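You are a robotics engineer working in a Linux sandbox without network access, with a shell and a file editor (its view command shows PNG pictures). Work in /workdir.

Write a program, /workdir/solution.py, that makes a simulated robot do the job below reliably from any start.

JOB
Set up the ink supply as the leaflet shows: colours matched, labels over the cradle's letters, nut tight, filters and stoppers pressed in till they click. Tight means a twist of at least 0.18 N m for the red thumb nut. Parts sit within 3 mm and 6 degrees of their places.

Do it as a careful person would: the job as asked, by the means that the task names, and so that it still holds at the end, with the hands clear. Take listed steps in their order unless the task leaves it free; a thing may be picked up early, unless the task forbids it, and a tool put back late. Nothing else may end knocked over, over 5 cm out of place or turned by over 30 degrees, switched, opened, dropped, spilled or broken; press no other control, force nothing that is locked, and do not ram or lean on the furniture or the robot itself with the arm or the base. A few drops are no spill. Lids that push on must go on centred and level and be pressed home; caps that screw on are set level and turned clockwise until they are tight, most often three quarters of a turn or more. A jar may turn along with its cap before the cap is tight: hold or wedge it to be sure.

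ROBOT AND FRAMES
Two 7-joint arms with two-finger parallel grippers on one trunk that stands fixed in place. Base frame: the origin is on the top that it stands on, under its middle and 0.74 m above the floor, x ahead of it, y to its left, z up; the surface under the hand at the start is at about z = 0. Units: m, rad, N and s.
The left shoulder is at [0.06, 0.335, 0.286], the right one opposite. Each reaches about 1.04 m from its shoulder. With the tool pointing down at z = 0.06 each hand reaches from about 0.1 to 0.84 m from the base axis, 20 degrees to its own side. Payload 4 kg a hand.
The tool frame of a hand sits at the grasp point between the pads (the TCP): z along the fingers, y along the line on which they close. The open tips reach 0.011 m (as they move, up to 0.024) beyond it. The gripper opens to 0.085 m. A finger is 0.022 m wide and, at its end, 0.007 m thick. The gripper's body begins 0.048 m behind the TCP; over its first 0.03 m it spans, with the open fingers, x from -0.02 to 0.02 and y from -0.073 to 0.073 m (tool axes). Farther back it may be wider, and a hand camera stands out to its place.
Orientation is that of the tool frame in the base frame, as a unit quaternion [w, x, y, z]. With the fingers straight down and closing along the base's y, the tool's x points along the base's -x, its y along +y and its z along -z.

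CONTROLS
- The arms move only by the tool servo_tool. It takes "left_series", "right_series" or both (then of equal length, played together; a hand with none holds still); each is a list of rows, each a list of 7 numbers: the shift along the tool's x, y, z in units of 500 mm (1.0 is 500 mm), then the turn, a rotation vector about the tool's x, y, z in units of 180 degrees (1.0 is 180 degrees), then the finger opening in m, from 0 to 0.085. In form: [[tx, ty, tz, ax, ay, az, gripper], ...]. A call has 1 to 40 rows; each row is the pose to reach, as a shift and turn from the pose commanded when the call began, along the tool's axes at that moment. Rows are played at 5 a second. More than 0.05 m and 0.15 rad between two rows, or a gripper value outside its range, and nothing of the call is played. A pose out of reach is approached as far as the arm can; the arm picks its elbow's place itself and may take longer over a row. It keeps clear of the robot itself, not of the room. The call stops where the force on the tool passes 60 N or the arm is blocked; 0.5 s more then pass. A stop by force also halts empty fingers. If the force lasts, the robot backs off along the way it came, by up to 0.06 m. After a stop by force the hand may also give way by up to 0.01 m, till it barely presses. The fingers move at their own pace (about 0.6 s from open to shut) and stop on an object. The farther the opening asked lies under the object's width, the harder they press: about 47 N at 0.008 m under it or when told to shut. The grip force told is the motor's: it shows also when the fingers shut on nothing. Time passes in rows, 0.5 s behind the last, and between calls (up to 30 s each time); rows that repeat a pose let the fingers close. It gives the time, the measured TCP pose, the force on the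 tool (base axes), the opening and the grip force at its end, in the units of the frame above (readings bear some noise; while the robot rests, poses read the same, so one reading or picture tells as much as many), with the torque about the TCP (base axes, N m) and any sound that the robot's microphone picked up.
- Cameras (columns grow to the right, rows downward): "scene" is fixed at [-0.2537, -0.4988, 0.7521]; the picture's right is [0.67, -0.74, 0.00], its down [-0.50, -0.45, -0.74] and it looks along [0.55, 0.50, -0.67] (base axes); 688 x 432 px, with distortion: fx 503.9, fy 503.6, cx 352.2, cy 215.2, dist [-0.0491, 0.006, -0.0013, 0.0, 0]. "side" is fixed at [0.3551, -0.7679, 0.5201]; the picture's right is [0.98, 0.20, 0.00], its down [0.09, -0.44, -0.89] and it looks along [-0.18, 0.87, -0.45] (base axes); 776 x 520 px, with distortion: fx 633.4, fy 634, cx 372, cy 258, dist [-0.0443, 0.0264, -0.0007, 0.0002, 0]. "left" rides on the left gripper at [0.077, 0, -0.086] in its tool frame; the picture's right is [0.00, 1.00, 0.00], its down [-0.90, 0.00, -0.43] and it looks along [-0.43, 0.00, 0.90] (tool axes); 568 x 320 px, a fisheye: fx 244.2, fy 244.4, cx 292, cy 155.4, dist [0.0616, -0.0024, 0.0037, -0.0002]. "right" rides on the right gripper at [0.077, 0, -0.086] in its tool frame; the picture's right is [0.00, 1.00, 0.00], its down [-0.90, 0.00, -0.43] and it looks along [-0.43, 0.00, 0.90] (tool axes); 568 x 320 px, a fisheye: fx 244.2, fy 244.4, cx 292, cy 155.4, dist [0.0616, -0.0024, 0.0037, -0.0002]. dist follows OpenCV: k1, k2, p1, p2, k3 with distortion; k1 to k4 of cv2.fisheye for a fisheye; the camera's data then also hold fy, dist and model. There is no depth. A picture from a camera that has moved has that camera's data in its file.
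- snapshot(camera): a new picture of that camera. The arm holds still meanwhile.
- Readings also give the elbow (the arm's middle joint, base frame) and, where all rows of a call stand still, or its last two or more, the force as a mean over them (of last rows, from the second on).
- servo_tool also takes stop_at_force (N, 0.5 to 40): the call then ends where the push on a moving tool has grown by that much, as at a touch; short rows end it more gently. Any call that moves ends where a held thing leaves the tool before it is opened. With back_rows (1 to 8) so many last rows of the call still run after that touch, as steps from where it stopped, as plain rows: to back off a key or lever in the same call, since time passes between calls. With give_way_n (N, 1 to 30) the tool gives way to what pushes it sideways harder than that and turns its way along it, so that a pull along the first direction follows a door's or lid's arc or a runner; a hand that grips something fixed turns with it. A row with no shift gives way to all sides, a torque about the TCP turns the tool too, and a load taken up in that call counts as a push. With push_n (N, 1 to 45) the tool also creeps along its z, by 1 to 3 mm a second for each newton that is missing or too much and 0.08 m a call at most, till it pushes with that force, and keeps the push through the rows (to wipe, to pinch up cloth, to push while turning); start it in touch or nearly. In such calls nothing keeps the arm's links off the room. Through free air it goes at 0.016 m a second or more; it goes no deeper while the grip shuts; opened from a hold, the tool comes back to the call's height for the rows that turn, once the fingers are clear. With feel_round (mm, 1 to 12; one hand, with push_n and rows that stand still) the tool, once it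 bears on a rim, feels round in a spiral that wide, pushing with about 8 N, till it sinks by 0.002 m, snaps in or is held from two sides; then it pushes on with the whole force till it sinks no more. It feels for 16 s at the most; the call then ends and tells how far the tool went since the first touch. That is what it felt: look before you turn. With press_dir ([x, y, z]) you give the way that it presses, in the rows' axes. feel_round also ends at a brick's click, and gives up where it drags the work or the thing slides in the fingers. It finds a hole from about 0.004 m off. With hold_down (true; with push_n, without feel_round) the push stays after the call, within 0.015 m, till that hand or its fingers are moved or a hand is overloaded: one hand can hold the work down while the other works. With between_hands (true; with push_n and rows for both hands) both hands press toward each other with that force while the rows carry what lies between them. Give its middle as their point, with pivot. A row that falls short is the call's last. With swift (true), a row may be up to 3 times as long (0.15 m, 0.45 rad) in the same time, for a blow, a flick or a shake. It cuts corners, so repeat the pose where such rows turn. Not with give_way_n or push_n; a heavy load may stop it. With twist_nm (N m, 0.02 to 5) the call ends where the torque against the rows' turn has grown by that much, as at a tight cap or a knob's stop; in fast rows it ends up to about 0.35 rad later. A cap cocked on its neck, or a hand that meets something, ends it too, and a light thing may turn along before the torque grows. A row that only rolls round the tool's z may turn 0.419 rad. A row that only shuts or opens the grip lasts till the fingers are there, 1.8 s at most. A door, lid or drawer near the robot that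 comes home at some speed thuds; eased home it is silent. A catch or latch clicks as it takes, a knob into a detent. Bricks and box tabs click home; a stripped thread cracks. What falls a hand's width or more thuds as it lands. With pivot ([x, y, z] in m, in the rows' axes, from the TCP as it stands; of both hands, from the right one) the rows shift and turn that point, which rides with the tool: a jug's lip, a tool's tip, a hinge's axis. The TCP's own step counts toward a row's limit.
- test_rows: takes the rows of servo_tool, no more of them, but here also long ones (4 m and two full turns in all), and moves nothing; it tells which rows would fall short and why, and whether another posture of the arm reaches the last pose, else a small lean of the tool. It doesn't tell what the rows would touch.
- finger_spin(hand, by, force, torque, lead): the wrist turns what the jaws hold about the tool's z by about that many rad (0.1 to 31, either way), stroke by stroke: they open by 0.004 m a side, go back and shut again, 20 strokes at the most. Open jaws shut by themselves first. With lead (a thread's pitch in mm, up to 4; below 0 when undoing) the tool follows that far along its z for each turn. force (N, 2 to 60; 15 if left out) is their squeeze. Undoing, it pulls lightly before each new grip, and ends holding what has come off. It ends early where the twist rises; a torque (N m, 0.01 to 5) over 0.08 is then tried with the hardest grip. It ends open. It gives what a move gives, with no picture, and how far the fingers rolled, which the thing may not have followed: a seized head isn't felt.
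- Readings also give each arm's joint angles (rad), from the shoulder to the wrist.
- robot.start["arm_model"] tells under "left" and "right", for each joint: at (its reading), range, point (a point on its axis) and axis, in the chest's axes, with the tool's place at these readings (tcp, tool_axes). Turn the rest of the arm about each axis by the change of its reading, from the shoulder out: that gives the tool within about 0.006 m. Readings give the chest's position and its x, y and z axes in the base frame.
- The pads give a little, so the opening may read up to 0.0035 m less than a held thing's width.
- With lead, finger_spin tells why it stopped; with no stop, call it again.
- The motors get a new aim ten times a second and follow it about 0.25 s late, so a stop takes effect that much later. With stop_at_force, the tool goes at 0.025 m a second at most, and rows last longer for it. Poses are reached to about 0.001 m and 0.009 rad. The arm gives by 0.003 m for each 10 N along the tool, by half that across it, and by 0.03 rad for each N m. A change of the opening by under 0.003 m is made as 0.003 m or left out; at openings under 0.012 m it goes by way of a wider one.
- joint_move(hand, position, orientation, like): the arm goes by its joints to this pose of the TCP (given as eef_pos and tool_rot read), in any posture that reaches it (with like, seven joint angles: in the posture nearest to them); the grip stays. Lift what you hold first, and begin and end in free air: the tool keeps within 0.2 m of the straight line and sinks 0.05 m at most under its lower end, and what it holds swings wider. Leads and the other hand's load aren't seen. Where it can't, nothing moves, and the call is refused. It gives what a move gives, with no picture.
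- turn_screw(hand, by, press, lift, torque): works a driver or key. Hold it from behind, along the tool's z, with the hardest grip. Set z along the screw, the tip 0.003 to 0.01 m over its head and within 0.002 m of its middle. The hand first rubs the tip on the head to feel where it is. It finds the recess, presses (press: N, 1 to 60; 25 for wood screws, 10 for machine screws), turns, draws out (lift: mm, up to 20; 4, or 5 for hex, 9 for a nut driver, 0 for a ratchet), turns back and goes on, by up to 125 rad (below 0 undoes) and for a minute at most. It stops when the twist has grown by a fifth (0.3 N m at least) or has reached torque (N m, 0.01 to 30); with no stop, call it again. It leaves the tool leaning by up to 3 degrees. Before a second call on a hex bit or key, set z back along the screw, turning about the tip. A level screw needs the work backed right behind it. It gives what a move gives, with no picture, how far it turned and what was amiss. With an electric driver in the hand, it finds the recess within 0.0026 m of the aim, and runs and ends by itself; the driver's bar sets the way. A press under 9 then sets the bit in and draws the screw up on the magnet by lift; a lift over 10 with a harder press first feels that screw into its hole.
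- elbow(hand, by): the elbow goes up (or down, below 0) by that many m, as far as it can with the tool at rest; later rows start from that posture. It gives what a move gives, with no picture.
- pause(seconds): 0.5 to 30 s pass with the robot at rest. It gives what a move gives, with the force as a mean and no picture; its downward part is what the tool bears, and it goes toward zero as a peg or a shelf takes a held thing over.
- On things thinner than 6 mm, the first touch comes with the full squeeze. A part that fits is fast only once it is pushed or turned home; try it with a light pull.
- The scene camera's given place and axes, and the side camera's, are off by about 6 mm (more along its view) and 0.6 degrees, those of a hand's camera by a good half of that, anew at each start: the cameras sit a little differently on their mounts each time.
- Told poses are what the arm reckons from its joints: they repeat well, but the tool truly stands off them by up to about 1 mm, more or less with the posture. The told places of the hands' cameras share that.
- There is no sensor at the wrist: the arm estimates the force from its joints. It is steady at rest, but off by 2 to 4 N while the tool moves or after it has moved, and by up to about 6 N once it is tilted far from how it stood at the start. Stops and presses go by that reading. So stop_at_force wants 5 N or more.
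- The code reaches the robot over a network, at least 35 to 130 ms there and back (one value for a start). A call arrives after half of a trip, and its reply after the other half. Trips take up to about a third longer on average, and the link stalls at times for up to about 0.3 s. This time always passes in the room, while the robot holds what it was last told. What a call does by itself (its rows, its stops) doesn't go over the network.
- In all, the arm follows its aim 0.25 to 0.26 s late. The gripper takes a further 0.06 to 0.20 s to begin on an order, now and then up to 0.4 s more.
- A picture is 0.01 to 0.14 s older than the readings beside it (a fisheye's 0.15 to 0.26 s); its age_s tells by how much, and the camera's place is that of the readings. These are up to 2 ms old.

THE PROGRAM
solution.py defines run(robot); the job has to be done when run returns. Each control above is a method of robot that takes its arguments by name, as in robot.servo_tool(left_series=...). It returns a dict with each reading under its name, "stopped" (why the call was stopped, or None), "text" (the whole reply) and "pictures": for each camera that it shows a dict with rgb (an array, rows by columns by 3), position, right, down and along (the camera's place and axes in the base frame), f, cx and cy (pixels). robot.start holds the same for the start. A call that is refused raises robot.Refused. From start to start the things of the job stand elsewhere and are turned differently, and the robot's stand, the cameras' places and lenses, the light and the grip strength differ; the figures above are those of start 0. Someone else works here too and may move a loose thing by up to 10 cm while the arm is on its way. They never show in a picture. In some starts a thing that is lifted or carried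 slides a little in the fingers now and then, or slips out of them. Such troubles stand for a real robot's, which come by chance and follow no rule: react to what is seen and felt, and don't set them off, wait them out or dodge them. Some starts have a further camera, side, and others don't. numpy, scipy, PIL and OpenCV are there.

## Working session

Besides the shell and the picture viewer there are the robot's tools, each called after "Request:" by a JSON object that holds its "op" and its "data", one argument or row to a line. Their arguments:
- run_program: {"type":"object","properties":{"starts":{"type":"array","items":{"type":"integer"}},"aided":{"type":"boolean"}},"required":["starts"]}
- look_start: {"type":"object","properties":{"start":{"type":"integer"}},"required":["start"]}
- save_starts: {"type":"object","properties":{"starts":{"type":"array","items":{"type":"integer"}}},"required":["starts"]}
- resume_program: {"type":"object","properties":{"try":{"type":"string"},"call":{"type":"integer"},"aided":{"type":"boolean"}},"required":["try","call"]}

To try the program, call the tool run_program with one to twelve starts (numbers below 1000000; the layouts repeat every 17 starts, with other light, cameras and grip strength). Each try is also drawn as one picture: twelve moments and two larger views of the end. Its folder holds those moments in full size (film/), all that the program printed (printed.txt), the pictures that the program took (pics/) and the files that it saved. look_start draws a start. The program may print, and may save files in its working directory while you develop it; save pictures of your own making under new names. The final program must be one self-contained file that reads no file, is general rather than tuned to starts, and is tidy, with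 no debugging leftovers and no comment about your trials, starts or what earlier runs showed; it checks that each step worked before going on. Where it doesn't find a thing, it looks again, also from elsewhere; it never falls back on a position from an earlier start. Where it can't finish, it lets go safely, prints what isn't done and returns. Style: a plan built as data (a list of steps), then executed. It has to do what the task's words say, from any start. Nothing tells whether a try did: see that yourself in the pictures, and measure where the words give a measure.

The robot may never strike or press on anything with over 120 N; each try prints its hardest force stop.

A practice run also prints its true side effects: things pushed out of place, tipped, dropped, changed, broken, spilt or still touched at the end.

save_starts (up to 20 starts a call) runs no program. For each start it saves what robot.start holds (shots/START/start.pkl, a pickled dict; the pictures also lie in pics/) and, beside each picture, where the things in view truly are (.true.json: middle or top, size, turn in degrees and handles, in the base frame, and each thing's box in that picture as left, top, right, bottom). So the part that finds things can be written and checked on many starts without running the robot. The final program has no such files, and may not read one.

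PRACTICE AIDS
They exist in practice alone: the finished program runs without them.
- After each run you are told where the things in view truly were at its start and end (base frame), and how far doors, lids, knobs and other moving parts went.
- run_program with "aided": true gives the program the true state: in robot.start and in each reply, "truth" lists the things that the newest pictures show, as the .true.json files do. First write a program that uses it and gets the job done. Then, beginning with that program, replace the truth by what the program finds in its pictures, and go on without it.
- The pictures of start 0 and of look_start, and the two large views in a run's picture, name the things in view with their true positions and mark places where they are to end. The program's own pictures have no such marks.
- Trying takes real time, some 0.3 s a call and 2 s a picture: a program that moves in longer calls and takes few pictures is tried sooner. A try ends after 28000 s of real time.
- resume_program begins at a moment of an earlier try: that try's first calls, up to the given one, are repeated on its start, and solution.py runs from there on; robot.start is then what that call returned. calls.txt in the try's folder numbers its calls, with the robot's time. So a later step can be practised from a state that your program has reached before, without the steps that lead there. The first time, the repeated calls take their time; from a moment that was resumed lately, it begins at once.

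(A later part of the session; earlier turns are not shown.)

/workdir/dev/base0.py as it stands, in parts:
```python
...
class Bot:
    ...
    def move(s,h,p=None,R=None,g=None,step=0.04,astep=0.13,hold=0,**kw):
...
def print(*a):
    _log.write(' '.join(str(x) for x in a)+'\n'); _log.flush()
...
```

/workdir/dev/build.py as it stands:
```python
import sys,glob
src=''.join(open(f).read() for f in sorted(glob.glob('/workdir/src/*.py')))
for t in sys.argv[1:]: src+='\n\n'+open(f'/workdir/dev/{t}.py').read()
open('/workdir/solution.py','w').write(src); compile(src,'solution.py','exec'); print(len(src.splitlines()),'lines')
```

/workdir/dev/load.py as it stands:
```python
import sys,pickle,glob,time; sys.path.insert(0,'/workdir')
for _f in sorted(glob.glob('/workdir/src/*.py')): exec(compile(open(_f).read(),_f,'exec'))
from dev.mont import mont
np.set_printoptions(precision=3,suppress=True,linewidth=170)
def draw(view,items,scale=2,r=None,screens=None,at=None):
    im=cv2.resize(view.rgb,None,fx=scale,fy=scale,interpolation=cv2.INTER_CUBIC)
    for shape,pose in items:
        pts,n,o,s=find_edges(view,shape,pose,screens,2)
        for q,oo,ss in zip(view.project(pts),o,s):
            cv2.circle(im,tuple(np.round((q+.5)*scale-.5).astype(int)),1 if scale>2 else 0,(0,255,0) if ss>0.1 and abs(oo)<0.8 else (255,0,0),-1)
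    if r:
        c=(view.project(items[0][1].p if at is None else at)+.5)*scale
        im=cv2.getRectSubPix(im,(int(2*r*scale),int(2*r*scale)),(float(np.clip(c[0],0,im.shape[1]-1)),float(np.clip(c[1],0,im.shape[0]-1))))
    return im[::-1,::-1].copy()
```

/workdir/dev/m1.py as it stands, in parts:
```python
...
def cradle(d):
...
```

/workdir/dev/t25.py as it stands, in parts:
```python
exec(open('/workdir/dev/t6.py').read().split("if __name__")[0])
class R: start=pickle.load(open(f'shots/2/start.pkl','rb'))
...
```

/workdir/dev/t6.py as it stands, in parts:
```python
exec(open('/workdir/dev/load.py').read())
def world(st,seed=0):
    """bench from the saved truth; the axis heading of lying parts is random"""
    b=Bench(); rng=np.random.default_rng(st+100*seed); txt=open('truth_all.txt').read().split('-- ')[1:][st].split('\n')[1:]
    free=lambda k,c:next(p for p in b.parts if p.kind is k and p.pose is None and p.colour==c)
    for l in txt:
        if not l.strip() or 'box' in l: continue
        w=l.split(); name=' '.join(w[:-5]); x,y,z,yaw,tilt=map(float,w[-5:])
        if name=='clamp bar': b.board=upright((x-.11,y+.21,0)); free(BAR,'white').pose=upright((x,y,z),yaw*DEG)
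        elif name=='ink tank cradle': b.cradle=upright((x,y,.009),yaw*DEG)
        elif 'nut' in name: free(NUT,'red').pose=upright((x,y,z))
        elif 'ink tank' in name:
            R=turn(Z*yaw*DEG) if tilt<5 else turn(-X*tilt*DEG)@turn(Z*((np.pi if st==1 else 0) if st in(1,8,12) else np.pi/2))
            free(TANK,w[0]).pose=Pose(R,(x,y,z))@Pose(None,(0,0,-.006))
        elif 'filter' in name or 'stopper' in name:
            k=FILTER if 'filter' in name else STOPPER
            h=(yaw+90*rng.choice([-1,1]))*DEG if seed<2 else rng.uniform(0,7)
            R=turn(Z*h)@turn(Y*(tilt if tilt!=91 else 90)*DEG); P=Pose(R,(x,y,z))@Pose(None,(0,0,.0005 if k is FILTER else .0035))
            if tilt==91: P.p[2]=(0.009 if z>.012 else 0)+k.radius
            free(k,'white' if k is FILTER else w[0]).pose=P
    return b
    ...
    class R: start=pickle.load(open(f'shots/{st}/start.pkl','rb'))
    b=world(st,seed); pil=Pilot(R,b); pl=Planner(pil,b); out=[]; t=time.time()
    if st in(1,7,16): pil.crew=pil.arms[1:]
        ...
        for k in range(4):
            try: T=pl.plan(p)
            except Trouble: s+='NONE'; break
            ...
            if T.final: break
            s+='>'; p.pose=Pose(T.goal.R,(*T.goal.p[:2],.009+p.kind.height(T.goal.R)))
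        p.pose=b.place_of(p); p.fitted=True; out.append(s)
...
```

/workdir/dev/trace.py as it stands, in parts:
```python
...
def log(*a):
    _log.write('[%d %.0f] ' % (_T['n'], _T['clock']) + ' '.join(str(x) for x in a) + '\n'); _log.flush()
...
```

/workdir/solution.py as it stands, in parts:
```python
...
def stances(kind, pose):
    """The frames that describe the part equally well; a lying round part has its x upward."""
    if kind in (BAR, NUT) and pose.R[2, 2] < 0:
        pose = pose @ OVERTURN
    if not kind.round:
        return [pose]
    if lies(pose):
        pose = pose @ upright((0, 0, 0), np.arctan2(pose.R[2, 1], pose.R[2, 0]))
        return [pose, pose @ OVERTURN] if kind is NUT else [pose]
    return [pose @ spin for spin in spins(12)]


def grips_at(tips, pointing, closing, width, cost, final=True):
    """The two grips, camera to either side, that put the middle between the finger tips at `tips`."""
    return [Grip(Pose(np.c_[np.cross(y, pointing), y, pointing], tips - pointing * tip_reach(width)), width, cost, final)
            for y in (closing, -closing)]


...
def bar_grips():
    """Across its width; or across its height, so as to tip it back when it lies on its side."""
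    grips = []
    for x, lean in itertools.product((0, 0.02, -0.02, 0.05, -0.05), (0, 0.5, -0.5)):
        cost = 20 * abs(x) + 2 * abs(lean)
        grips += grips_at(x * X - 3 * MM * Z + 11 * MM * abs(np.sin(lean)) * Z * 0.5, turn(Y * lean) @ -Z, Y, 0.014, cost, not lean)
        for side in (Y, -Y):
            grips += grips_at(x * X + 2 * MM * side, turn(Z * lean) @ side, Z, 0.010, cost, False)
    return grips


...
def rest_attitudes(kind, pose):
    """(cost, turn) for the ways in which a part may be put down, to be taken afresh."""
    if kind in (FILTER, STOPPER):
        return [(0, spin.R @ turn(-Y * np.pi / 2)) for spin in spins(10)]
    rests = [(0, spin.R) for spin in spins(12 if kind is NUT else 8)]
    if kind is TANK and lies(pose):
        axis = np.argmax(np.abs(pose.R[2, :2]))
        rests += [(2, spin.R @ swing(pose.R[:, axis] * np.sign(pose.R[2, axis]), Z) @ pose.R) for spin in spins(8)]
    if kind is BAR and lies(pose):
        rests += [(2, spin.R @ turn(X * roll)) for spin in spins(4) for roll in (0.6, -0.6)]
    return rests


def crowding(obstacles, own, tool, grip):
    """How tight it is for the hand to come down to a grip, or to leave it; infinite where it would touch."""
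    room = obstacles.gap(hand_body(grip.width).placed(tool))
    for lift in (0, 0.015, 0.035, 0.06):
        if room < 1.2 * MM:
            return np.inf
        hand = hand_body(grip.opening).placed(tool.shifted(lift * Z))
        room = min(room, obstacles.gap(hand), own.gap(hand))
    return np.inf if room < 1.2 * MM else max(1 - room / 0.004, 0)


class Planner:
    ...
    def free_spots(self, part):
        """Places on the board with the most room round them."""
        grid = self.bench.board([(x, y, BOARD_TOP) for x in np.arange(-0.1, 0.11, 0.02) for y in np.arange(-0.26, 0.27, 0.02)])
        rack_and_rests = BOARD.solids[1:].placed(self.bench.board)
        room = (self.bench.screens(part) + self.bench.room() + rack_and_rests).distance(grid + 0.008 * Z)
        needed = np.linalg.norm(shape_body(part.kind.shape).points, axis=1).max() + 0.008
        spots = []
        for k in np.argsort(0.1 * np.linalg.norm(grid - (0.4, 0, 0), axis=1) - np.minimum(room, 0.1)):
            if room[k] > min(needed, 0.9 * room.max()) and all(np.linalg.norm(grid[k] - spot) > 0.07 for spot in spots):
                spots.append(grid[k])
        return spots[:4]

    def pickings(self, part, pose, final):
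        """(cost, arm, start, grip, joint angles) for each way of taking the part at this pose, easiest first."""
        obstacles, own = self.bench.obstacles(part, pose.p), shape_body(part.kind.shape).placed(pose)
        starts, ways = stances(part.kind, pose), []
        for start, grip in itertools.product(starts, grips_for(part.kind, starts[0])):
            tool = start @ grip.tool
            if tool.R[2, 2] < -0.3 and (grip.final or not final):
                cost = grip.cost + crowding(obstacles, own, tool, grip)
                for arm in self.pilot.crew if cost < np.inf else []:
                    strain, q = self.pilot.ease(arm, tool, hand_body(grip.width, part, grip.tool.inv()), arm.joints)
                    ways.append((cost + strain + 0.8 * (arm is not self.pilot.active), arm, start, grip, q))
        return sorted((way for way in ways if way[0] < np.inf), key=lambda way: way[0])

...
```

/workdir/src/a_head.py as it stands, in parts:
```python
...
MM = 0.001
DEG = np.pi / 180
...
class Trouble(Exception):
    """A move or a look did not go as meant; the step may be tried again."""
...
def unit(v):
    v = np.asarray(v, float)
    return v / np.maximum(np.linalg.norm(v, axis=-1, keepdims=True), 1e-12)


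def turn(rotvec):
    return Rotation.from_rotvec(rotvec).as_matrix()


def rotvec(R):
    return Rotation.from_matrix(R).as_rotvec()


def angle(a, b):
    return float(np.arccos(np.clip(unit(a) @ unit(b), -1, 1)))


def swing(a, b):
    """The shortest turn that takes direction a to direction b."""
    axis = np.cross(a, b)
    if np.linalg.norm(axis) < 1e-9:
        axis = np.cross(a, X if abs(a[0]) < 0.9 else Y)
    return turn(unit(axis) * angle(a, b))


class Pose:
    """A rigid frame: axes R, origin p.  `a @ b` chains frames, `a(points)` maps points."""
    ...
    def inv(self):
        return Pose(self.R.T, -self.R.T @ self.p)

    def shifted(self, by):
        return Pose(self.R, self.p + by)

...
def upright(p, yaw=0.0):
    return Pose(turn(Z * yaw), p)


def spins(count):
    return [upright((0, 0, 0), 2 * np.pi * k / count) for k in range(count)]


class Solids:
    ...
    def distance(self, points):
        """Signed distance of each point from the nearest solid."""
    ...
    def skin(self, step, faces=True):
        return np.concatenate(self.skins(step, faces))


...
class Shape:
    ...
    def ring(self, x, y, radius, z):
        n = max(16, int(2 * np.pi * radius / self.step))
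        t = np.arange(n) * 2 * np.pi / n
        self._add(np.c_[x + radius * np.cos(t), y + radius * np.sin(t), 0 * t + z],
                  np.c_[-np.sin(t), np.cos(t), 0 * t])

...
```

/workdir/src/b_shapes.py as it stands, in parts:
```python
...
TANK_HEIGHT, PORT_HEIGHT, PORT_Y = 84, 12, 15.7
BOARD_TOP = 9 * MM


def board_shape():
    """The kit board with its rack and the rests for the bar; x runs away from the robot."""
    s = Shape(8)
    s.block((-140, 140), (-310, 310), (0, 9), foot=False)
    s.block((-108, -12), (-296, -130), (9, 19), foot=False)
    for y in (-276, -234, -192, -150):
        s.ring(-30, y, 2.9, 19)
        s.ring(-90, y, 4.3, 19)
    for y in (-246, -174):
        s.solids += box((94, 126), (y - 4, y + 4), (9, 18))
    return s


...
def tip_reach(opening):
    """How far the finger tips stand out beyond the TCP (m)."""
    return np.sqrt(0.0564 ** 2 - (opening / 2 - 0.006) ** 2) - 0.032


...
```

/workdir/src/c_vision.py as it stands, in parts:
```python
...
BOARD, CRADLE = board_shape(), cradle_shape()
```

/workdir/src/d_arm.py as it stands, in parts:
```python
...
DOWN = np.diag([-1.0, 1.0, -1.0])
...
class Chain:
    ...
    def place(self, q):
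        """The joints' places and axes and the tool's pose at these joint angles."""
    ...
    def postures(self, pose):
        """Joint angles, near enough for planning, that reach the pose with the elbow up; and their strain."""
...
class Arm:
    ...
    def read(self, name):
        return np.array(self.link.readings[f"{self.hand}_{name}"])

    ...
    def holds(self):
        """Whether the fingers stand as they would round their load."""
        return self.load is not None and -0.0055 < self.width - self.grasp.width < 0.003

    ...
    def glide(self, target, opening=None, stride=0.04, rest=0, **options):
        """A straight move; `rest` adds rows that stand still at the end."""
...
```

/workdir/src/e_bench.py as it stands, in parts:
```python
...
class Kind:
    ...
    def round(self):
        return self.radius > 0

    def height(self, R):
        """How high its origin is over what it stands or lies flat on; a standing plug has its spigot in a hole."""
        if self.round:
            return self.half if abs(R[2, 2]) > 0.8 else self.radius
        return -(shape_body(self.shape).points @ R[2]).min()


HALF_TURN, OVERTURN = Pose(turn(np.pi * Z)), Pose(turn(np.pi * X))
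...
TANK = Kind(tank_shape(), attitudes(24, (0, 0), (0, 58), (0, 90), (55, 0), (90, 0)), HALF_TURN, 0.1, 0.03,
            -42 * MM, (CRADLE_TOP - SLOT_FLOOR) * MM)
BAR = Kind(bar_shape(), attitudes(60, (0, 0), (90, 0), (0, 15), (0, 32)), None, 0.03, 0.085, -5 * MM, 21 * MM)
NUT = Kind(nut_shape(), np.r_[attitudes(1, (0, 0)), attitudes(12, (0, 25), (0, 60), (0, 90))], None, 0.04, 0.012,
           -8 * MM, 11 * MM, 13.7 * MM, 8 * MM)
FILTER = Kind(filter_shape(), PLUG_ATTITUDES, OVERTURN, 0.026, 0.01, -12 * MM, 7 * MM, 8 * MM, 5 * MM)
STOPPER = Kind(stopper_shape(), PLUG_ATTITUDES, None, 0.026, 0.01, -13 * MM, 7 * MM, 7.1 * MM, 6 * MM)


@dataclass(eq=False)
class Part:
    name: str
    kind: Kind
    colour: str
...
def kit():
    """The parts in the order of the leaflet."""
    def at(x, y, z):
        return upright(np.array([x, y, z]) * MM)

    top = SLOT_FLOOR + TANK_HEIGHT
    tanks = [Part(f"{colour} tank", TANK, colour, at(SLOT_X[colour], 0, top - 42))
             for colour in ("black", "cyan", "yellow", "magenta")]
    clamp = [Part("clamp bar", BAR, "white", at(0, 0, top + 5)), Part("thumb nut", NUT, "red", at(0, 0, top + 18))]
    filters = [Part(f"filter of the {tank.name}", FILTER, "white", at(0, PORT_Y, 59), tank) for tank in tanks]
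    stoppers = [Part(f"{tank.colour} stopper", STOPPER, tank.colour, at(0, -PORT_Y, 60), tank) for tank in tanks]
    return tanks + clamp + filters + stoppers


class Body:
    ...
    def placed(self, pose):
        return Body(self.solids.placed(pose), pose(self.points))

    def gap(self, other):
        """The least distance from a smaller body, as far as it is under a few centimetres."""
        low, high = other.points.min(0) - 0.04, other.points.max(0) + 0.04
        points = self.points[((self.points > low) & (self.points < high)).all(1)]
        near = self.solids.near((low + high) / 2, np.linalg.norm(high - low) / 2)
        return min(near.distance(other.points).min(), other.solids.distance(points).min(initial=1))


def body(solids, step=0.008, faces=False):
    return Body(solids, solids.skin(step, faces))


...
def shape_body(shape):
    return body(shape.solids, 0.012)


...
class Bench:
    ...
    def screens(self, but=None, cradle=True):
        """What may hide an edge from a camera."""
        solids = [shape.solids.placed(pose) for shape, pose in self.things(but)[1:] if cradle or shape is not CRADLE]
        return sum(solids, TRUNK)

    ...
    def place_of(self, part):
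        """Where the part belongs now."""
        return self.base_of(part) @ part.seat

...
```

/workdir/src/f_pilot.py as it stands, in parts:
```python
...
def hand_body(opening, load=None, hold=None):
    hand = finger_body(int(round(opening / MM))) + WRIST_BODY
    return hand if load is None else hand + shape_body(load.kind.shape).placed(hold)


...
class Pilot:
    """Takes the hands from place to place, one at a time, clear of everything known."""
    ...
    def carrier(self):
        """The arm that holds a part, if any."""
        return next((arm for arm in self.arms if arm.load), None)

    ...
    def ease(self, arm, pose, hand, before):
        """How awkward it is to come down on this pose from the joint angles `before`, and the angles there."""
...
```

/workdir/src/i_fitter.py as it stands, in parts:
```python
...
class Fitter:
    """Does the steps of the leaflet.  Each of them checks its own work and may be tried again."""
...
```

```bash
cd /workdir && cat > src/g_grips.py <<'E'


# ---------------------------------------------------------------- choosing how to move a part

@dataclass(eq=False)
class Grip:
    tool: Pose              # the tool in the part's frame
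    width: float
    cost: float
    final: bool = True      # whether the part can be fitted in this grip, not just moved
    margin: float = 0.012   # how much wider the fingers are on their way to the part
    give: float = 0.0       # how much narrower the part may get by turning between them

    @property
    def opening(self):
        return self.width + self.margin


@dataclass
class Transfer:
    cost: float = np.inf
    arm: Arm = None
    start: Pose = None
    grip: Grip = None
    goal: Pose = None
    final: bool = False     # whether the goal is the part's seat, or only a rest on the way


def stances(kind, pose):
    """The frames that describe the part equally well; a lying round part has its x upward."""
    if kind in (BAR, NUT) and pose.R[2, 2] < 0:
        pose = pose @ OVERTURN
    if not kind.round:
        return [pose]
    if lies(pose):
        return [pose @ upright((0, 0, 0), np.arctan2(pose.R[2, 1], pose.R[2, 0]))]
    return [pose @ spin for spin in spins(12)]


def grips_at(tips, pointing, closing, width, cost, *more):
    """The two grips, camera to either side, that put the middle between the finger tips at `tips`."""
    return [Grip(Pose(np.c_[np.cross(y, pointing), y, pointing], tips - pointing * tip_reach(width)), width, cost, *more)
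            for y in (closing, -closing)]


def leaning_grips(kind, lean, along, corner, cost):
    """Grips across a round part with the hand leaning from its z toward its x.

    The edge of the tips crosses the axis `along` it toward -z, `corner` from that edge's far end."""
    pointing, edge = -np.cos(lean) * Z - np.sin(lean) * X, np.cos(lean) * X - np.sin(lean) * Z
    return grips_at(-along * Z + (11 * MM - corner) * edge, pointing, Y, 2 * kind.radius, cost)


@lru_cache(None)
def lying_grips(kind):
    """Grips from the upper end of a plug that lies on its side; they let it be stood up."""
    grips = []
    for lean, spare in itertools.product(np.array([33, 41, 50, 62, 75, 89]) * DEG, (2 * MM, 3.5 * MM)):
        corner = (kind.radius - spare) / np.cos(lean)
        beyond = max(corner - 22 * MM, 0) * np.sin(lean)
        grips += leaning_grips(kind, lean, 2.2 * MM + beyond, corner, 400 * spare + abs(lean - 40 * DEG))
    return grips


@lru_cache(None)
def standing_grips(kind):
    if kind is NUT:
        return [leaning_grips(kind, 0, along * MM, 11 * MM, 0.3 * (4 - along))[0] for along in (4, 1)]
    return [grip for lean in (0, 0.35, 0.6) for grip in leaning_grips(kind, lean, 2.2 * MM, 11 * MM, lean)]


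def pinches(kind, pose):
    """Grips from any side on a round part, however it lies; they are good only for moving it."""
    points, grips, up = kind.shape.solids.skin(0.001), [], pose.R[2]
    for heading in np.arange(0, 180, 15) * DEG:
        closing = turn(up * heading) @ unit(np.cross(up, Z) if lies(pose) else np.cross(up, X))
        across = points @ closing
        width = np.ptp(across)
        touches = np.array([points[side * across > (side * across).max() - 0.4 * MM].mean(0) for side in (1, -1)])
        skew = angle(touches[0] - touches[1], closing)
        for lean in np.array([0, 15, -15, 28, -28, 40, -40, 52, -52]) * DEG if skew < 0.5 else []:
            pointing = turn(closing * lean) @ -up
            edge = np.cross(closing, pointing)
            play = 8.5 * MM - np.ptp(touches @ edge) / 2
            for depth, aside, margin in itertools.product((4.5, 2.7), (0, 1, -1), (12, 7)):
                tips = touches.mean(0) + pointing * (np.ptp(touches @ pointing) / 2 + depth * MM) + aside * play * edge
                cost = 2 + 3 * skew + abs(lean) + 0.7 * abs(aside) + 0.4 * (4.5 - depth) + 0.2 * (12 - margin)
                grips += grips_at(tips, pointing, closing, width, cost, False, margin * MM, width - 2 * kind.radius)
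    return grips


@lru_cache(None)
def tank_grips():
    """By the upper end, to fit it; or anywhere else, from any side, to move it."""
    grips, ways = [], ((Y, 0.048), (X, 0.030))
    for (closing, width), lean, depth in itertools.product(ways, np.arange(-60, 61, 15) * DEG, (14, 5)):
        pointing = turn(closing * lean) @ -Z
        grips += grips_at((28 * Z + depth * pointing) * MM, pointing, closing, width, 2 * abs(lean) + (14 - depth) / 10)
    for (closing, width), lean, z in itertools.product(ways, np.arange(0, 360, 22.5) * DEG, (0, 18, -18, 36, -36)):
        pointing = turn(closing * lean) @ -Z
        for depth, margin in ((10, 12), (-2, 12), (-2, 7), (-13, 12))[:4 if closing is X else 3]:
            cost = 1 + abs(z) / 24 + (10 - depth) / 20 + 0.2 * (12 - margin)
            tips = (z * Z + depth * pointing) * MM
            if abs(tips[2] - 0.006 * pointing[2]) < 0.038:
                grips += grips_at(tips, pointing, closing, width, cost, False, margin * MM)
    return grips


@lru_cache(None)
def bar_grips():
    """Across its width; or across its height, so as to tip it back when it lies on its side."""
    grips = []
    for x, lean in itertools.product((0, 0.02, -0.02, 0.053, -0.053), (0, 0.25, -0.25, 0.5, -0.5)):
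        cost = 20 * abs(x) + 4 * abs(lean)
        grips += grips_at(x * X + (8 * abs(np.sin(lean)) - 3) * MM * Z, turn(Y * lean) @ -Z, Y, 0.014, cost)
        for side in (Y, -Y):
            grips += grips_at(x * X + 2 * MM * side, turn(Z * lean) @ side, Z, 0.010, cost, False)
    return grips


def grips_for(kind, pose, final):
    """(frame, grip) for each grip on a part that has this pose; with `final`, only those that it can be fitted in."""
    frames = stances(kind, pose)
    if not kind.round:
        grips = tank_grips() if kind is TANK else bar_grips()
    elif lies(pose):
        grips = [] if kind is NUT else lying_grips(kind)
    else:
        grips = standing_grips(kind) if frames[0].R[2, 2] > 0 else []
    spare = [(frames[0], grip) for grip in pinches(kind, frames[0])] if kind.round and not final else []
    return [(frame, grip) for frame in frames for grip in grips if grip.final or not final] + spare


def rest_attitudes(kind, pose):
    """(cost, turn) for the ways in which a part may be put down, to be taken afresh."""
    if kind in PLUGS:
        return [(0, spin.R @ turn(-Y * np.pi / 2)) for spin in spins(10)]
    if kind is NUT:
        return [(0, spin.R @ R) for spin in spins(8) for R in (np.eye(3), OVERTURN.R)]
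    rests = [(0, spin.R) for spin in spins(8)]
    if kind is TANK and pose.R[2, 2] < 0.8:
        axis = np.argmax(np.abs(pose.R[2, :2]))
        rests += [(2, spin.R @ swing(pose.R[:, axis] * np.sign(pose.R[2, axis]), Z) @ pose.R) for spin in spins(8)]
    if kind is BAR and lies(pose):
        rests += [(2, spin.R @ turn(X * roll)) for spin in spins(4) for roll in (0.6, -0.6)]
    return rests


def crowding(obstacles, own, tool, grip):
    """How tight it is for the hand to come down to a grip, or to leave it; infinite where it would touch."""
    room = obstacles.gap(hand_body(grip.width).placed(tool))
    for lift in (0, 0.015, 0.035, 0.06):
        if room < 1.2 * MM:
            return np.inf
        hand = hand_body(grip.opening).placed(tool.shifted(lift * Z))
        room = min(room, obstacles.gap(hand), own.gap(hand))
    return np.inf if room < 1.2 * MM else max(1 - room / 0.004, 0)


class Planner:
    """Chooses the arm, the grip and the goal for the next move of one part."""

    def __init__(self, pilot, bench, part):
        self.pilot, self.bench, self.part = pilot, bench, part
        self.obstacles, self.body = bench.obstacles(part), shape_body(part.kind.shape)
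        turns = spins({TANK: 1, BAR: 2, NUT: 12}.get(part.kind, 24))
        self.seats = [(0, bench.place_of(part) @ spin) for spin in turns]
        self.seating = lru_cache(None)(lambda arm, grip: self.placing(arm, grip, self.seats, arm.joints))

    def plan(self, afresh=False):
        """The move to the part's seat, or else to a rest from where that is possible."""
        best = Transfer() if afresh else self.fitting(self.ways(True))
        if best.cost > 7:
            ways = self.ways(False)
            for rests in self.rests() if ways else []:
                best = min(best, self.resting(ways, rests), key=lambda move: move.cost)
                if best.cost < ways[0][0] + 7:
                    break
        if best.arm is None:
            raise Trouble(f"no way of moving the {self.part.name} is clear")
        return best

    def ways(self, final):
        """The ways of having the part in a hand: as it is held already, or else by taking it where it lies."""
        arm = self.pilot.carrier
        if arm is None:
            return self.pickings(self.part.pose, final)
        grip = replace(arm.grasp, tool=arm.hold.inv())
        return [(0, arm, None, grip, arm.joints)] * (grip.final or not final)

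    def pickings(self, pose, final):
        """(cost, arm, start, grip, joint angles) for each way of taking the part at this pose, easiest first."""
        obstacles, own = self.bench.obstacles(self.part, pose.p), self.body.placed(pose)
        ways = []
        for start, grip in sorted(grips_for(self.part.kind, pose, final), key=lambda item: item[1].cost):
            tool = start @ grip.tool
            arms = [arm for arm in self.pilot.crew if tool.R[2, 2] < -0.3 and len(arm.chain.postures(tool)[0])]
            cost = grip.cost + crowding(obstacles, own, tool, grip) if arms else np.inf
            for arm in arms if cost < np.inf else []:
                strain, q = self.pilot.ease(arm, tool, hand_body(grip.width), arm.joints)
                ways += [(cost + strain + 0.8 * (arm is not self.pilot.active), arm, start, grip, q)] * int(strain < np.inf)
            if len(ways) > 400:
                break
        return sorted(ways, key=lambda way: way[0])

    def placing(self, arm, grip, goals, before, best=(np.inf, None)):
        """The easiest of the (cost, pose) goals for the part held in this grip, with its whole cost."""
        hand = hand_body(grip.width, self.part, grip.tool.inv())
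        for cost, goal in goals:
            tool = goal @ grip.tool
            if cost < best[0] and tool.R[2, 2] < (-0.3 if lies(goal) else 0.1):
                cost += arm.chain.postures(tool)[1].min(initial=np.inf) / 2
                cost += crowding(self.obstacles, self.body.placed(goal), tool, grip) if cost < best[0] else 0
                cost += self.pilot.ease(arm, tool, hand, before)[0] / 2 if cost < best[0] else 0
                best = (cost, goal) if cost < best[0] else best
        return best

    def fitting(self, ways):
        """The best move to the seat by one of these ways of taking the part."""
        best = Transfer()
        for cost, arm, start, grip, _ in ways:
            more, goal = self.seating(arm, grip) if cost < best.cost else (np.inf, None)
            if cost + more < best.cost:
                best = Transfer(cost + more, arm, start, grip, goal, True)
        return best

    def resting(self, ways, rests):
        """The best move to one of the rests; the search ends once a few are known."""
        best, patience = Transfer(), np.inf
        for cost, arm, start, grip, q in ways:
            more, goal = self.placing(arm, grip, rests, q, (best.cost - cost, None))
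            if goal is not None:
                best, patience = Transfer(cost + more, arm, start, grip, goal), min(patience, 40)
            patience -= 1
            if patience < 0:
                break
        return best

    def onward(self, pose):
        """What it would cost to fit the part from this pose; at most the price of yet another rest."""
        return min(self.fitting(self.pickings(pose, True)).cost, 10)

    def rests(self):
        """Lists of (cost, pose) at which the part may be put down, one list for each place."""
        kind, pose = self.part.kind, self.part.pose or self.pilot.carrier.load_pose
        for number, spot in enumerate(self.free_spots()):
            flat = [(cost, Pose(R, spot + Z * kind.height(R))) for cost, R in rest_attitudes(kind, pose)]
            flat = [(cost + self.onward(rest), rest) for cost, rest in flat]
            rests = [(cost + 400 * drop, rest.shifted(Z * drop)) for cost, rest in flat for drop in (0, 0.003, 0.006)]
            yield sorted(rests, key=lambda rest: rest[0])
            for hole in self.free_holes()[number::2][:2] if kind in PLUGS and number < 2 else []:
                cost = 3 + self.onward(hole)
                yield [(cost, hole @ spin) for spin in spins(12)]

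    def free_spots(self):
        """Places on the board with the most room round them."""
        bench, spots = self.bench, []
        grid = bench.board([(x, y, BOARD_TOP) for x in np.arange(-0.1, 0.11, 0.02) for y in np.arange(-0.26, 0.27, 0.02)])
        room = (bench.screens(self.part) + bench.room() + BOARD.solids[1:].placed(bench.board)).distance(grid + 0.008 * Z)
        needed = min(np.linalg.norm(self.body.points, axis=1).max() + 0.008, 0.9 * room.max())
        for k in np.argsort(0.1 * np.linalg.norm(grid - (0.4, 0, 0), axis=1) - np.minimum(room, 0.1)):
            if room[k] > needed and all(np.linalg.norm(grid[k] - spot) > 0.07 for spot in spots):
                spots.append(grid[k])
        return spots[:4]

    def free_holes(self):
        """The poses of the plug in those wide holes of the rack that are empty."""
        holes = [self.bench.board @ upright((-0.09, y * MM, RACK_TOP * MM + self.part.kind.half)) for y in HOLE_Y]
        return [hole for hole in holes if self.bench.screens(self.part).distance([hole.p])[0] > 0.02]
E
python3 - <<'E'
import re
p='/workdir/src/b_shapes.py'; s=open(p).read()
s=s.replace('''BOARD_TOP = 9 * MM
''','''RACK_TOP, HOLE_Y = 19, (-276, -234, -192, -150)
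BOARD_TOP = 9 * MM
''').replace('''(9, 19), foot=False)
    for y in (-276, -234, -192, -150):
        s.ring(-30, y, 2.9, 19)
        s.ring(-90, y, 4.3, 19)''','''(9, RACK_TOP), foot=False)
    for y in HOLE_Y:
        s.ring(-30, y, 2.9, RACK_TOP)
        s.ring(-90, y, 4.3, RACK_TOP)''')
open(p,'w').write(s)
p='/workdir/src/e_bench.py'; s=open(p).read()
s=s.replace('''7 * MM, 7.1 * MM, 6 * MM)
''','''7 * MM, 7.1 * MM, 6 * MM)
PLUGS = (FILTER, STOPPER)


def lies(pose):
    return abs(pose.R[2, 2]) < 0.8
''').replace("top + 5)","top + 6)").replace("top + 18)","top + 19)")
open(p,'w').write(s)
p='/workdir/src/d_arm.py'; s=open(p).read()
s=s.replace("-0.0055 < self.width - self.grasp.width < 0.003","-0.0055 - self.grasp.give < self.width - self.grasp.width < 0.003")
open(p,'w').write(s)
p='/workdir/dev/t6.py'; s=open(p).read()
s=s.replace("""            R=turn(Z*h)""","""            if tilt not in (0,91,180):
                rack=BOARD.solids[1:2].placed(upright((*BC[st],0))); h=min(np.arange(0,360,90)*DEG,key=lambda a:rack.distance([(x+.005*np.cos(a),y+.005*np.sin(a),.015)])[0])+(np.pi if tilt>90 else 0)+rng.uniform(-.3,.3)
            R=turn(Z*h)""").replace("def world(","BC={k:c for c,ks in (((.265,.05),(0,4,5,12)),((.365,-.35),(1,7,16)),((.365,-.25),(2,)),((.365,-.15),(3,6,8,9,10,14,15)),((.365,-.05),(11,)),((.315,-.1),(13,))) for k in ks}\ndef world(")
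s=s.replace("pl=Planner(pil,b); ","").replace("pl.plan(p)","Planner(pil,b,p).plan()").replace("p.pose=Pose(T.goal.R,(*T.goal.p[:2],.009+p.kind.height(T.goal.R)))","s+='H'*(p.kind in PLUGS and not lies(T.goal)); p.pose=T.goal if s[-1]=='H' else Pose(T.goal.R,(*T.goal.p[:2],.009+p.kind.height(T.goal.R)))")
open(p,'w').write(s)
E
export OMP_NUM_THREADS=1 OPENBLAS_NUM_THREADS=1; (timeout 560 python3 dev/t6.py 0 0 1 2 3 7 8  > tmp/t6a.txt 2>&1 &) ; timeout 560 python3 dev/t6.py 0 9 11 13 14 15 16 > tmp/t6b.txt 2>&1; cat tmp/t6a.txt tmp/t6b.txt
```

```text
0 blaT:r1/0 cyaT:r1/15 yelT:r1/0 magT:r1/0 cla:r1/0 thu:r0/0 fil:l3/41 fil:l3/89 fil:r6/90>l3/50 fil:l4/75 blaS:l8/90>l2/41 cyaS:l3/41 yelS:l0/0 magS:l2/41 18s
1 blaT:r3/0 cyaT:r3/68>r1/15 yelT:r2/15 magT:r2/30 cla:r2/0 thu:r1/0 fil:r3/75 fil:r3/89 fil:r12/90>r12/90>r12/90>r12/90> fil:r12/41>r12/41>r12/41>r12/41> blaS:r5/89 cyaS:r5/89 yelS:r2/41 magS:r3/33 204s
2 blaT:r2/0 cyaT:r2/45 yelT:r1/0 magT:r1/0 cla:r1/0 thu:r1/0 fil:l5/75>r3/41 fil:r5/90>r2/41 fil:r3/50 fil:r5/90>r2/41 blaS:r5/41>r3/89 cyaS:r3/89 yelS:r8/90>l3/41 magS:r8/62>l3/33 38s
3 blaT:r1/0 cyaT:r0/0 yelT:r0/0 magT:r0/0 cla:r0/0 thu:r1/0 fil:l3/75 fil:r6/90>r2/75 fil:r2/41 fil:r4/75 blaS:r7/118>r2/33 cyaS:l7/89>r3/41 yelS:r9/104>r3/41 magS:l7/41>r4/41 37s
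9 blaT:r1/0 cyaT:r1/0 yelT:r0/0 magT:r1/15 cla:r0/0 thu:r0/0 fil:r10/28>Hl2/0 fil:l6/131>l2/41 fil:r7/90>r3/62 fil:r3/89 blaS:r3/41 cyaS:r7/90>r3/89 yelS:l6/41>r3/89 magS:r8/50>r2/41 61s
11 blaT:r1/0 cyaT:r1/15 yelT:r0/0 magT:r1/0 cla:r0/0 thu:r0/0 fil:r6/90>r2/33 fil:r5/90>r2/75 fil:l4/89 fil:l2/41 blaS:l7/90>l2/41 cyaS:l7/118>l2/41 yelS:l7/90>l2/41 magS:l7/118>l2/41 45s
13 blaT:l1/0 cyaT:l0/0 yelT:l0/0 magT:l2/15 cla:l2/14 thu:l0/0 fil:l6/90>l2/41 fil:l3/75 fil:r3/41 fil:r4/62 blaS:r4/41 cyaS:r7/41>l4/89 yelS:l9/118>r4/89 magS:l17/90>r13/41>r12/41>r12/41> 149s
14 blaT:r2/0 cyaT:r2/45>r0/0 yelT:r1/0 magT:r0/0 cla:r0/0 thu:r0/0 fil:r2/0 fil:r2/41 fil:l5/33 fil:r3/41 blaS:r3/41 cyaS:l4/41 yelS:r9/130>l4/75 magS:r4/33 14s
15 blaT:r1/0 cyaT:r0/0 yelT:r1/0 magT:r0/0 cla:r0/0 thu:r1/0 fil:l3/75 fil:r3/50 fil:r5/90>r2/41 fil:r4/41>r2/33 blaS:r8/142>r3/89 cyaS:r8/104>r3/89 yelS:r3/41 magS:r11/104>r2/41 31s
16 blaT:r2/0 cyaT:r2/30 yelT:r2/15 magT:r2/30 cla:r2/14 thu:r2/0 fil:r2/75 fil:r5/90>r2/75 fil:r3/75 fil:r3/89 blaS:r3/89 cyaS:NONE yelS:r2/33 magS:r3/41 12s
```

```bash
cd /workdir && sleep 20; cat tmp/t6a.txt | tail -2; cat > dev/t26.py <<'E'
exec(open('/workdir/dev/t6.py').read().split("if __name__")[0])
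def setup(st,k):
    class R: start=pickle.load(open(f'shots/{st}/start.pkl','rb'))
    b=world(st); pil=Pilot(R,b)
    for p in b.parts[:k]: p.pose=b.place_of(p); p.fitted=True
    return b,pil,b.parts[k],Planner(pil,b,b.parts[k])
if __name__=='__main__':
  for st,k in ((1,8),(1,9),(13,13),(16,11)):
    b,pil,p,pl=setup(st,k); print('==',st,p.name,p.pose.p,p.pose.R[:,2],'seat',b.place_of(p).p,'cradle yaw',b.cradle.yaw/DEG)
    for arm in pil.arms:
        print(arm.hand,'lying',[round(pl.seating(arm,g)[0],1) for g in lying_grips(p.kind)[::2]],'standing',[round(pl.seating(arm,g)[0],1) for g in standing_grips(p.kind)])
    print('holes',[(h.p.round(3),round(pl.onward(h),1)) for h in pl.free_holes()])
    W=pl.ways(False); print(len(W),[(round(w[0],1),w[1].hand[0],round(angle((w[2]@w[3].tool).R[:,2],-Z)/DEG)) for w in W[:10]])
E
OMP_NUM_THREADS=1 python3 dev/t26.py | sed 's/np.float64//g'
```

```text
2 blaT:r2/0 cyaT:r2/45 yelT:r1/0 magT:r1/0 cla:r1/0 thu:r1/0 fil:l5/75>r3/41 fil:r5/90>r2/41 fil:r3/50 fil:r5/90>r2/41 blaS:r5/41>r3/89 cyaS:r3/89 yelS:r8/90>l3/41 magS:r8/62>l3/33 38s
3 blaT:r1/0 cyaT:r0/0 yelT:r0/0 magT:r0/0 cla:r0/0 thu:r1/0 fil:l3/75 fil:r6/90>r2/75 fil:r2/41 fil:r4/75 blaS:r7/118>r2/33 cyaS:l7/89>r3/41 yelS:r9/104>r3/41 magS:l7/41>r4/41 37s
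== 1 filter of the yellow tank [ 0.489 -0.249  0.017] [-0.848 -0.53   0.   ] seat [ 0.305 -0.289  0.122] cradle yaw 76.99999999999999
left lying [(0.7), (0.7), (0.7), (0.7), (0.7), (0.7), (0.7), (0.7), (0.7), (0.7), (0.7), (0.8)] standing [(1.0), (1.0), (0.7), (0.6), (0.7), (0.6)]
right lying [inf, inf, inf, inf, inf, inf, inf, inf, inf, inf, inf, inf] standing [(1.3), (1.3), inf, inf, inf, inf]
holes [(array([ 0.275, -0.626,  0.024]), (2.7)), (array([ 0.275, -0.584,  0.024]), (3.2)), (array([ 0.275, -0.542,  0.024]), (3.8)), (array([ 0.275, -0.5  ,  0.024]), 10)]
402 [((3.1), 'r', 0), ((3.1), 'r', 1), ((3.1), 'r', 0), ((3.2), 'r', 0), ((3.3), 'r', 1), ((3.4), 'r', 0), ((3.4), 'r', 15), ((3.4), 'r', 1), ((3.4), 'r', 0), ((3.5), 'r', 15)]
== 1 filter of the magenta tank [ 0.493 -0.44   0.017] [-0.469 -0.883  0.   ] seat [ 0.29  -0.356  0.122] cradle yaw 76.99999999999999
left lying [inf, inf, inf, inf, inf, inf, inf, inf, inf, inf, inf, inf] standing [inf, inf, inf, inf, inf, inf]
right lying [inf, inf, inf, inf, inf, inf, inf, inf, inf, inf, inf, inf] standing [inf, inf, inf, inf, inf, inf]
holes [(array([ 0.275, -0.626,  0.024]), 10), (array([ 0.275, -0.584,  0.024]), 10), (array([ 0.275, -0.542,  0.024]), 10), (array([ 0.275, -0.5  ,  0.024]), 10)]
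401 [((2.5), 'r', 49), ((2.6), 'r', 40), ((2.6), 'r', 57), ((2.6), 'r', 40), ((2.7), 'r', 49), ((2.8), 'r', 28), ((2.8), 'r', 40), ((2.8), 'r', 57), ((2.8), 'r', 28), ((2.8), 'r', 40)]
== 13 magenta stopper [ 0.196 -0.33   0.016] [0.857 0.515 0.   ] seat [ 0.204 -0.159  0.123] cradle yaw -12.0
left lying [inf, inf, inf, inf, inf, inf, inf, inf, inf, inf, inf, inf] standing [(0.1), (0.1), inf, inf, inf, inf]
right lying [inf, inf, inf, inf, inf, inf, inf, inf, inf, inf, inf, inf] standing [inf, inf, inf, inf, inf, inf]
holes [(array([ 0.225, -0.376,  0.025]), 10), (array([ 0.225, -0.334,  0.025]), 10), (array([ 0.225, -0.292,  0.025]), (1.3)), (array([ 0.225, -0.25 ,  0.025]), (1.1))]
2 [((6.3), 'l', 0), ((7.0), 'l', 0)]
== 16 cyan stopper [ 0.217 -0.53   0.007] [-0.  0. -1.] seat [ 0.226 -0.411  0.123] cradle yaw 9.0
left lying [inf, inf, inf, inf, inf, inf, inf, inf, inf, inf, inf, inf] standing [inf, inf, inf, inf, inf, inf]
right lying [(1.2), (1.2), (1.2), (1.2), inf, inf, inf, inf, (0.9), inf, (0.3), (0.3)] standing [inf, inf, (1.5), (1.1), (1.3), (0.8)]
holes [(array([ 0.275, -0.626,  0.025]), 10), (array([ 0.275, -0.584,  0.025]), 10), (array([ 0.275, -0.542,  0.025]), 10), (array([ 0.275, -0.5  ,  0.025]), 10)]
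0 []
```

```bash
cd /workdir && cat > dev/exp9.py <<'E'
def _run(robot):
    F=Fitter(robot); arm=F.pilot.arms[1]; _T['q']=1
    for z,yaw in ((0.19,0),(0.19,1.2)):
        R=turn(Z*yaw)@DOWN
        arm.glide(Pose(R,(0.36,-0.356,z)),rest=3)
        for x in (0.30,0.28,0.26,0.24,0.22,0.20,0.18):
            T=Pose(R,(x,-0.356,z)); r=arm.glide(T,rest=3); log(x,arm.pose.gap(T),r['stopped'],'model',len(arm.chain.postures(T)[0]),arm.read('ft_force'))
    arm.glide(Pose(DOWN,(0.36,-0.356,.19)),rest=3)
    for x,z in ((0.33,0.025),(0.31,0.025),(0.30,0.025),(0.29,0.025),(0.29,0.122),(0.27,0.122),(0.26,0.122)):
        T=Pose(DOWN,(x,-0.356,z)); m=arm.pose.inv()@T
        r=robot.test_rows(right_series=[[*(m.p/.5),*(rotvec(m.R)/np.pi),.05]]); log(x,z,r['text'])
E
sed -i 's/^wrap(Planner,.plan.*/wrap(Planner,"plan",lambda r,x,s,*a,**k:log("plan %.0fs"%_T["dt"],s.part.name,r.arm.hand,"cost %.1f final %d lean %.0f"%(r.cost,r.final,angle(r.grip.tool.R[:,2],-Z)\/DEG),"w %.1f+%.0f"%(r.grip.width*1000,r.grip.margin*1000),"goal",fmt(r.goal)))/' dev/expbase.py; sed -i 's/^        self.planner = Planner.*\n//' src/i_fitter.py; sed -i '/self.planner = Planner/d' src/i_fitter.py; python3 dev/build.py trace expbase exp9
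```

```text
2023 lines
```

Request:
{"op": "run_program", "data": {
  "starts": [1],
  "aided": true
}}

```text
start 1: the program ran to its end; ended at 28 s after 24 calls; force stops 0; side effects: none; picture: runs/024_start1/film.png
truly, at the start (base frame, m): ink tank cradle middle [0.313, -0.326, 0.068], turned 77.0 degrees; cyan ink tank middle [0.476, -0.006, 0.046], turned -170.0 degrees; magenta ink tank middle [0.324, -0.097, 0.057], turned -54.0 degrees; yellow ink tank middle [0.448, -0.138, 0.057], turned 5.0 degrees; black ink tank middle [0.305, -0.175, 0.057], turned -90.0 degrees; clamp bar middle [0.475, -0.56, 0.023], turned -90.0 degrees; cyan stopper middle [0.174, -0.628, 0.007], turned 160.0 degrees; air filter middle [0.493, -0.44, 0.017], turned 152.0 degrees; magenta stopper middle [0.239, -0.559, 0.016], turned 111.0 degrees; air filter middle [0.489, -0.249, 0.017], turned 122.0 degrees; yellow stopper middle [0.212, -0.679, 0.007], turned -77.0 degrees; air filter middle [0.394, -0.618, 0.017], turned -127.0 degrees; black stopper middle [0.229, -0.602, 0.016], turned -129.0 degrees; air filter middle [0.4, -0.51, 0.017], turned 68.0 degrees; red thumb nut middle [0.425, -0.567, 0.017], turned -108.0 degrees; brown kit board middle [0.365, -0.35, 0.01], turned -90.0 degrees
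truly, at the end (base frame, m): ink tank cradle middle [0.313, -0.326, 0.068], turned 77.0 degrees; cyan ink tank middle [0.476, -0.006, 0.046], turned -170.0 degrees; magenta ink tank middle [0.324, -0.097, 0.057], turned -54.0 degrees; yellow ink tank middle [0.448, -0.138, 0.057], turned 5.0 degrees; black ink tank middle [0.305, -0.175, 0.057], turned -90.0 degrees; clamp bar middle [0.475, -0.56, 0.023], turned -90.0 degrees; cyan stopper middle [0.174, -0.628, 0.007], turned 160.0 degrees; air filter middle [0.493, -0.44, 0.017], turned 152.0 degrees; magenta stopper middle [0.239, -0.559, 0.016], turned 111.0 degrees; air filter middle [0.489, -0.249, 0.017], turned 122.0 degrees; yellow stopper middle [0.212, -0.679, 0.007], turned -77.0 degrees; air filter middle [0.394, -0.618, 0.017], turned -127.0 degrees; black stopper middle [0.229, -0.602, 0.016], turned -129.0 degrees; air filter middle [0.4, -0.51, 0.017], turned 68.0 degrees; red thumb nut middle [0.425, -0.567, 0.017], turned -108.0 degrees; brown kit board middle [0.365, -0.35, 0.01], turned -90.0 degrees
```

```bash
cd /workdir && cut -c1-330 runs/024_start1/log.txt | sed 's/ F .* q / q /'
```

```text
[1 2]    servo r  p [ 358.9 -356.4  189.8] q [-0.04  0.14  0.05  2.13 -0.01  0.87 -3.04]  
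[2 4]    servo r  p [ 300.8 -355.5  190.2] q [-0.05  0.01  0.06  2.28 -0.    0.85 -3.03]  
[2 4] 0.3 (np.float64(0.0009643650760993159), np.float64(0.001999999333333733)) None model 60 [ 1.7 -0.2  0.1]
[3 6]    servo r  p [ 279.8 -356.5  190.3] q [-0.06 -0.04  0.07  2.33  0.    0.85 -3.02]  
[3 6] 0.28 (np.float64(0.0006164414002969063), np.float64(0.001999999333333733)) None model 60 [ 1.7  0.1 -1.4]
[4 7]    servo r  p [ 260.8 -355.2  189.8] q [-0.07 -0.08  0.07  2.37  0.    0.87 -3.01]  
[4 7] 0.26 (np.float64(0.0011489125293075613), np.float64(0.008485230463100164)) None model 60 [ 0.9  0.7 -0.4]
[5 8]    servo r  p [ 239.9 -356.7  190. ] q [-0.07 -0.14  0.06  2.41  0.02  0.87 -3.02]  
[5 8] 0.24 (np.float64(0.0007071067811865796), np.float64(0.0072110713030606585)) None model 0 [ 1.3  0.3 -0.6]
[6 10]    servo r  p [ 220.2 -355.3  189.8] q [-0.08 -0.2   0.07  2.45  0.02  0.89 -3.  ]  
[6 10] 0.22 (np.float64(0.0007549834435270579), np.float64(0.0)) None model 0 [ 1.1  0.2 -0.2]
[7 11]    servo r  p [ 203.2 -356.1  190.5] q [-0.09 -0.25  0.08  2.48  0.02  0.9  -2.99]  
[7 11] 0.2 (np.float64(0.0032403703492039125), np.float64(0.0028284252391303694)) None model 0 [ 0.6 -0.5 -0.6]
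[8 12]    servo r  p [ 203.3 -356.2  190.5] q [-0.09 -0.25  0.07  2.48  0.02  0.91 -2.99]  
[8 12] 0.18 (np.float64(0.023306222345116354), np.float64(0.0)) None model 0 [ 0.7 -0.5 -0.7]
[9 15]    servo r  p [ 359.7 -356.   189.8] q [-0.    0.14  0.1   2.13 -0.02  0.86 -1.83]  
[10 16]    servo r  p [ 299.5 -356.1  190.5] q [-0.01  0.01  0.1   2.28 -0.    0.85 -1.82]  
[10 16] 0.3 (np.float64(0.0007141428428542919), np.float64(0.0022226147805243734)) None model 65 [1.  0.3 0.1]
[11 18]    servo r  p [ 281.1 -356.1  190.3] q [-0.02 -0.04  0.1   2.33  0.    0.85 -1.82]  
[11 18] 0.28 (np.float64(0.0011445523142259524), np.float64(0.0022226147805243734)) None model 65 [ 1.4  0.1 -0.2]
[12 19]    servo r  p [ 259.7 -355.8  190. ] q [-0.02 -0.09  0.11  2.37  0.01  0.86 -1.82]  
[12 19] 0.26 (np.float64(0.00036055512754640544), np.float64(0.0022226147805243734)) None model 65 [ 1.9 -0.7  0. ]
[13 21]    servo r  p [ 239.9 -355.8  190. ] q [-0.03 -0.14  0.11  2.41  0.02  0.87 -1.82]  
[13 21] 0.24 (np.float64(0.00022360679774995434), np.float64(0.0022226147805243734)) None model 0 [ 1.8 -1.3  0.4]
[14 22]    servo r  p [ 219.5 -355.9  189.6] q [-0.04 -0.2   0.1   2.46  0.03  0.88 -1.83]  
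[14 22] 0.22 (np.float64(0.0006480740698407918), np.float64(0.010067505230128247)) None model 0 [ 2.2 -0.2  0.7]
[15 23]    servo r  p [ 200.3 -356.6  190.6] q [-0.05 -0.26  0.11  2.49  0.04  0.91 -1.8 ]  
[15 23] 0.2 (np.float64(0.0008999999999999841), np.float64(0.0029900849882648177)) None model 0 [ 1.  -0.9 -0.7]
[16 24]    servo r  p [ 183.7 -355.9  189.5] q [-0.06 -0.31  0.11  2.52  0.04  0.93 -1.8 ]  
[16 24] 0.18 (np.float64(0.0037349698793966283), np.float64(0.0022226147805243734)) None model 0 [ 0.5 -1.   0. ]
[17 27]    servo r  p [ 360.4 -355.2  190.8] q [-0.09  0.15 -0.01  2.12  0.01  0.87 -3.06]  
[18 27] 0.33 0.025 every row is in reach
[19 27] 0.31 0.025 every row is in reach
[20 27] 0.3 0.025 every row is in reach
[21 27] 0.29 0.025 right hand would fall short: row 1 (row 1: joint 4, 7 at its end (1 is at the shoulder); short by 0.009 m and 0.0 rad; another posture of the arm reaches the last pose)
[22 27] 0.29 0.122 every row is in reach
[23 27] 0.27 0.122 every row is in reach
[24 27] 0.26 0.122 every row is in reach
[24 27] real time 19
```

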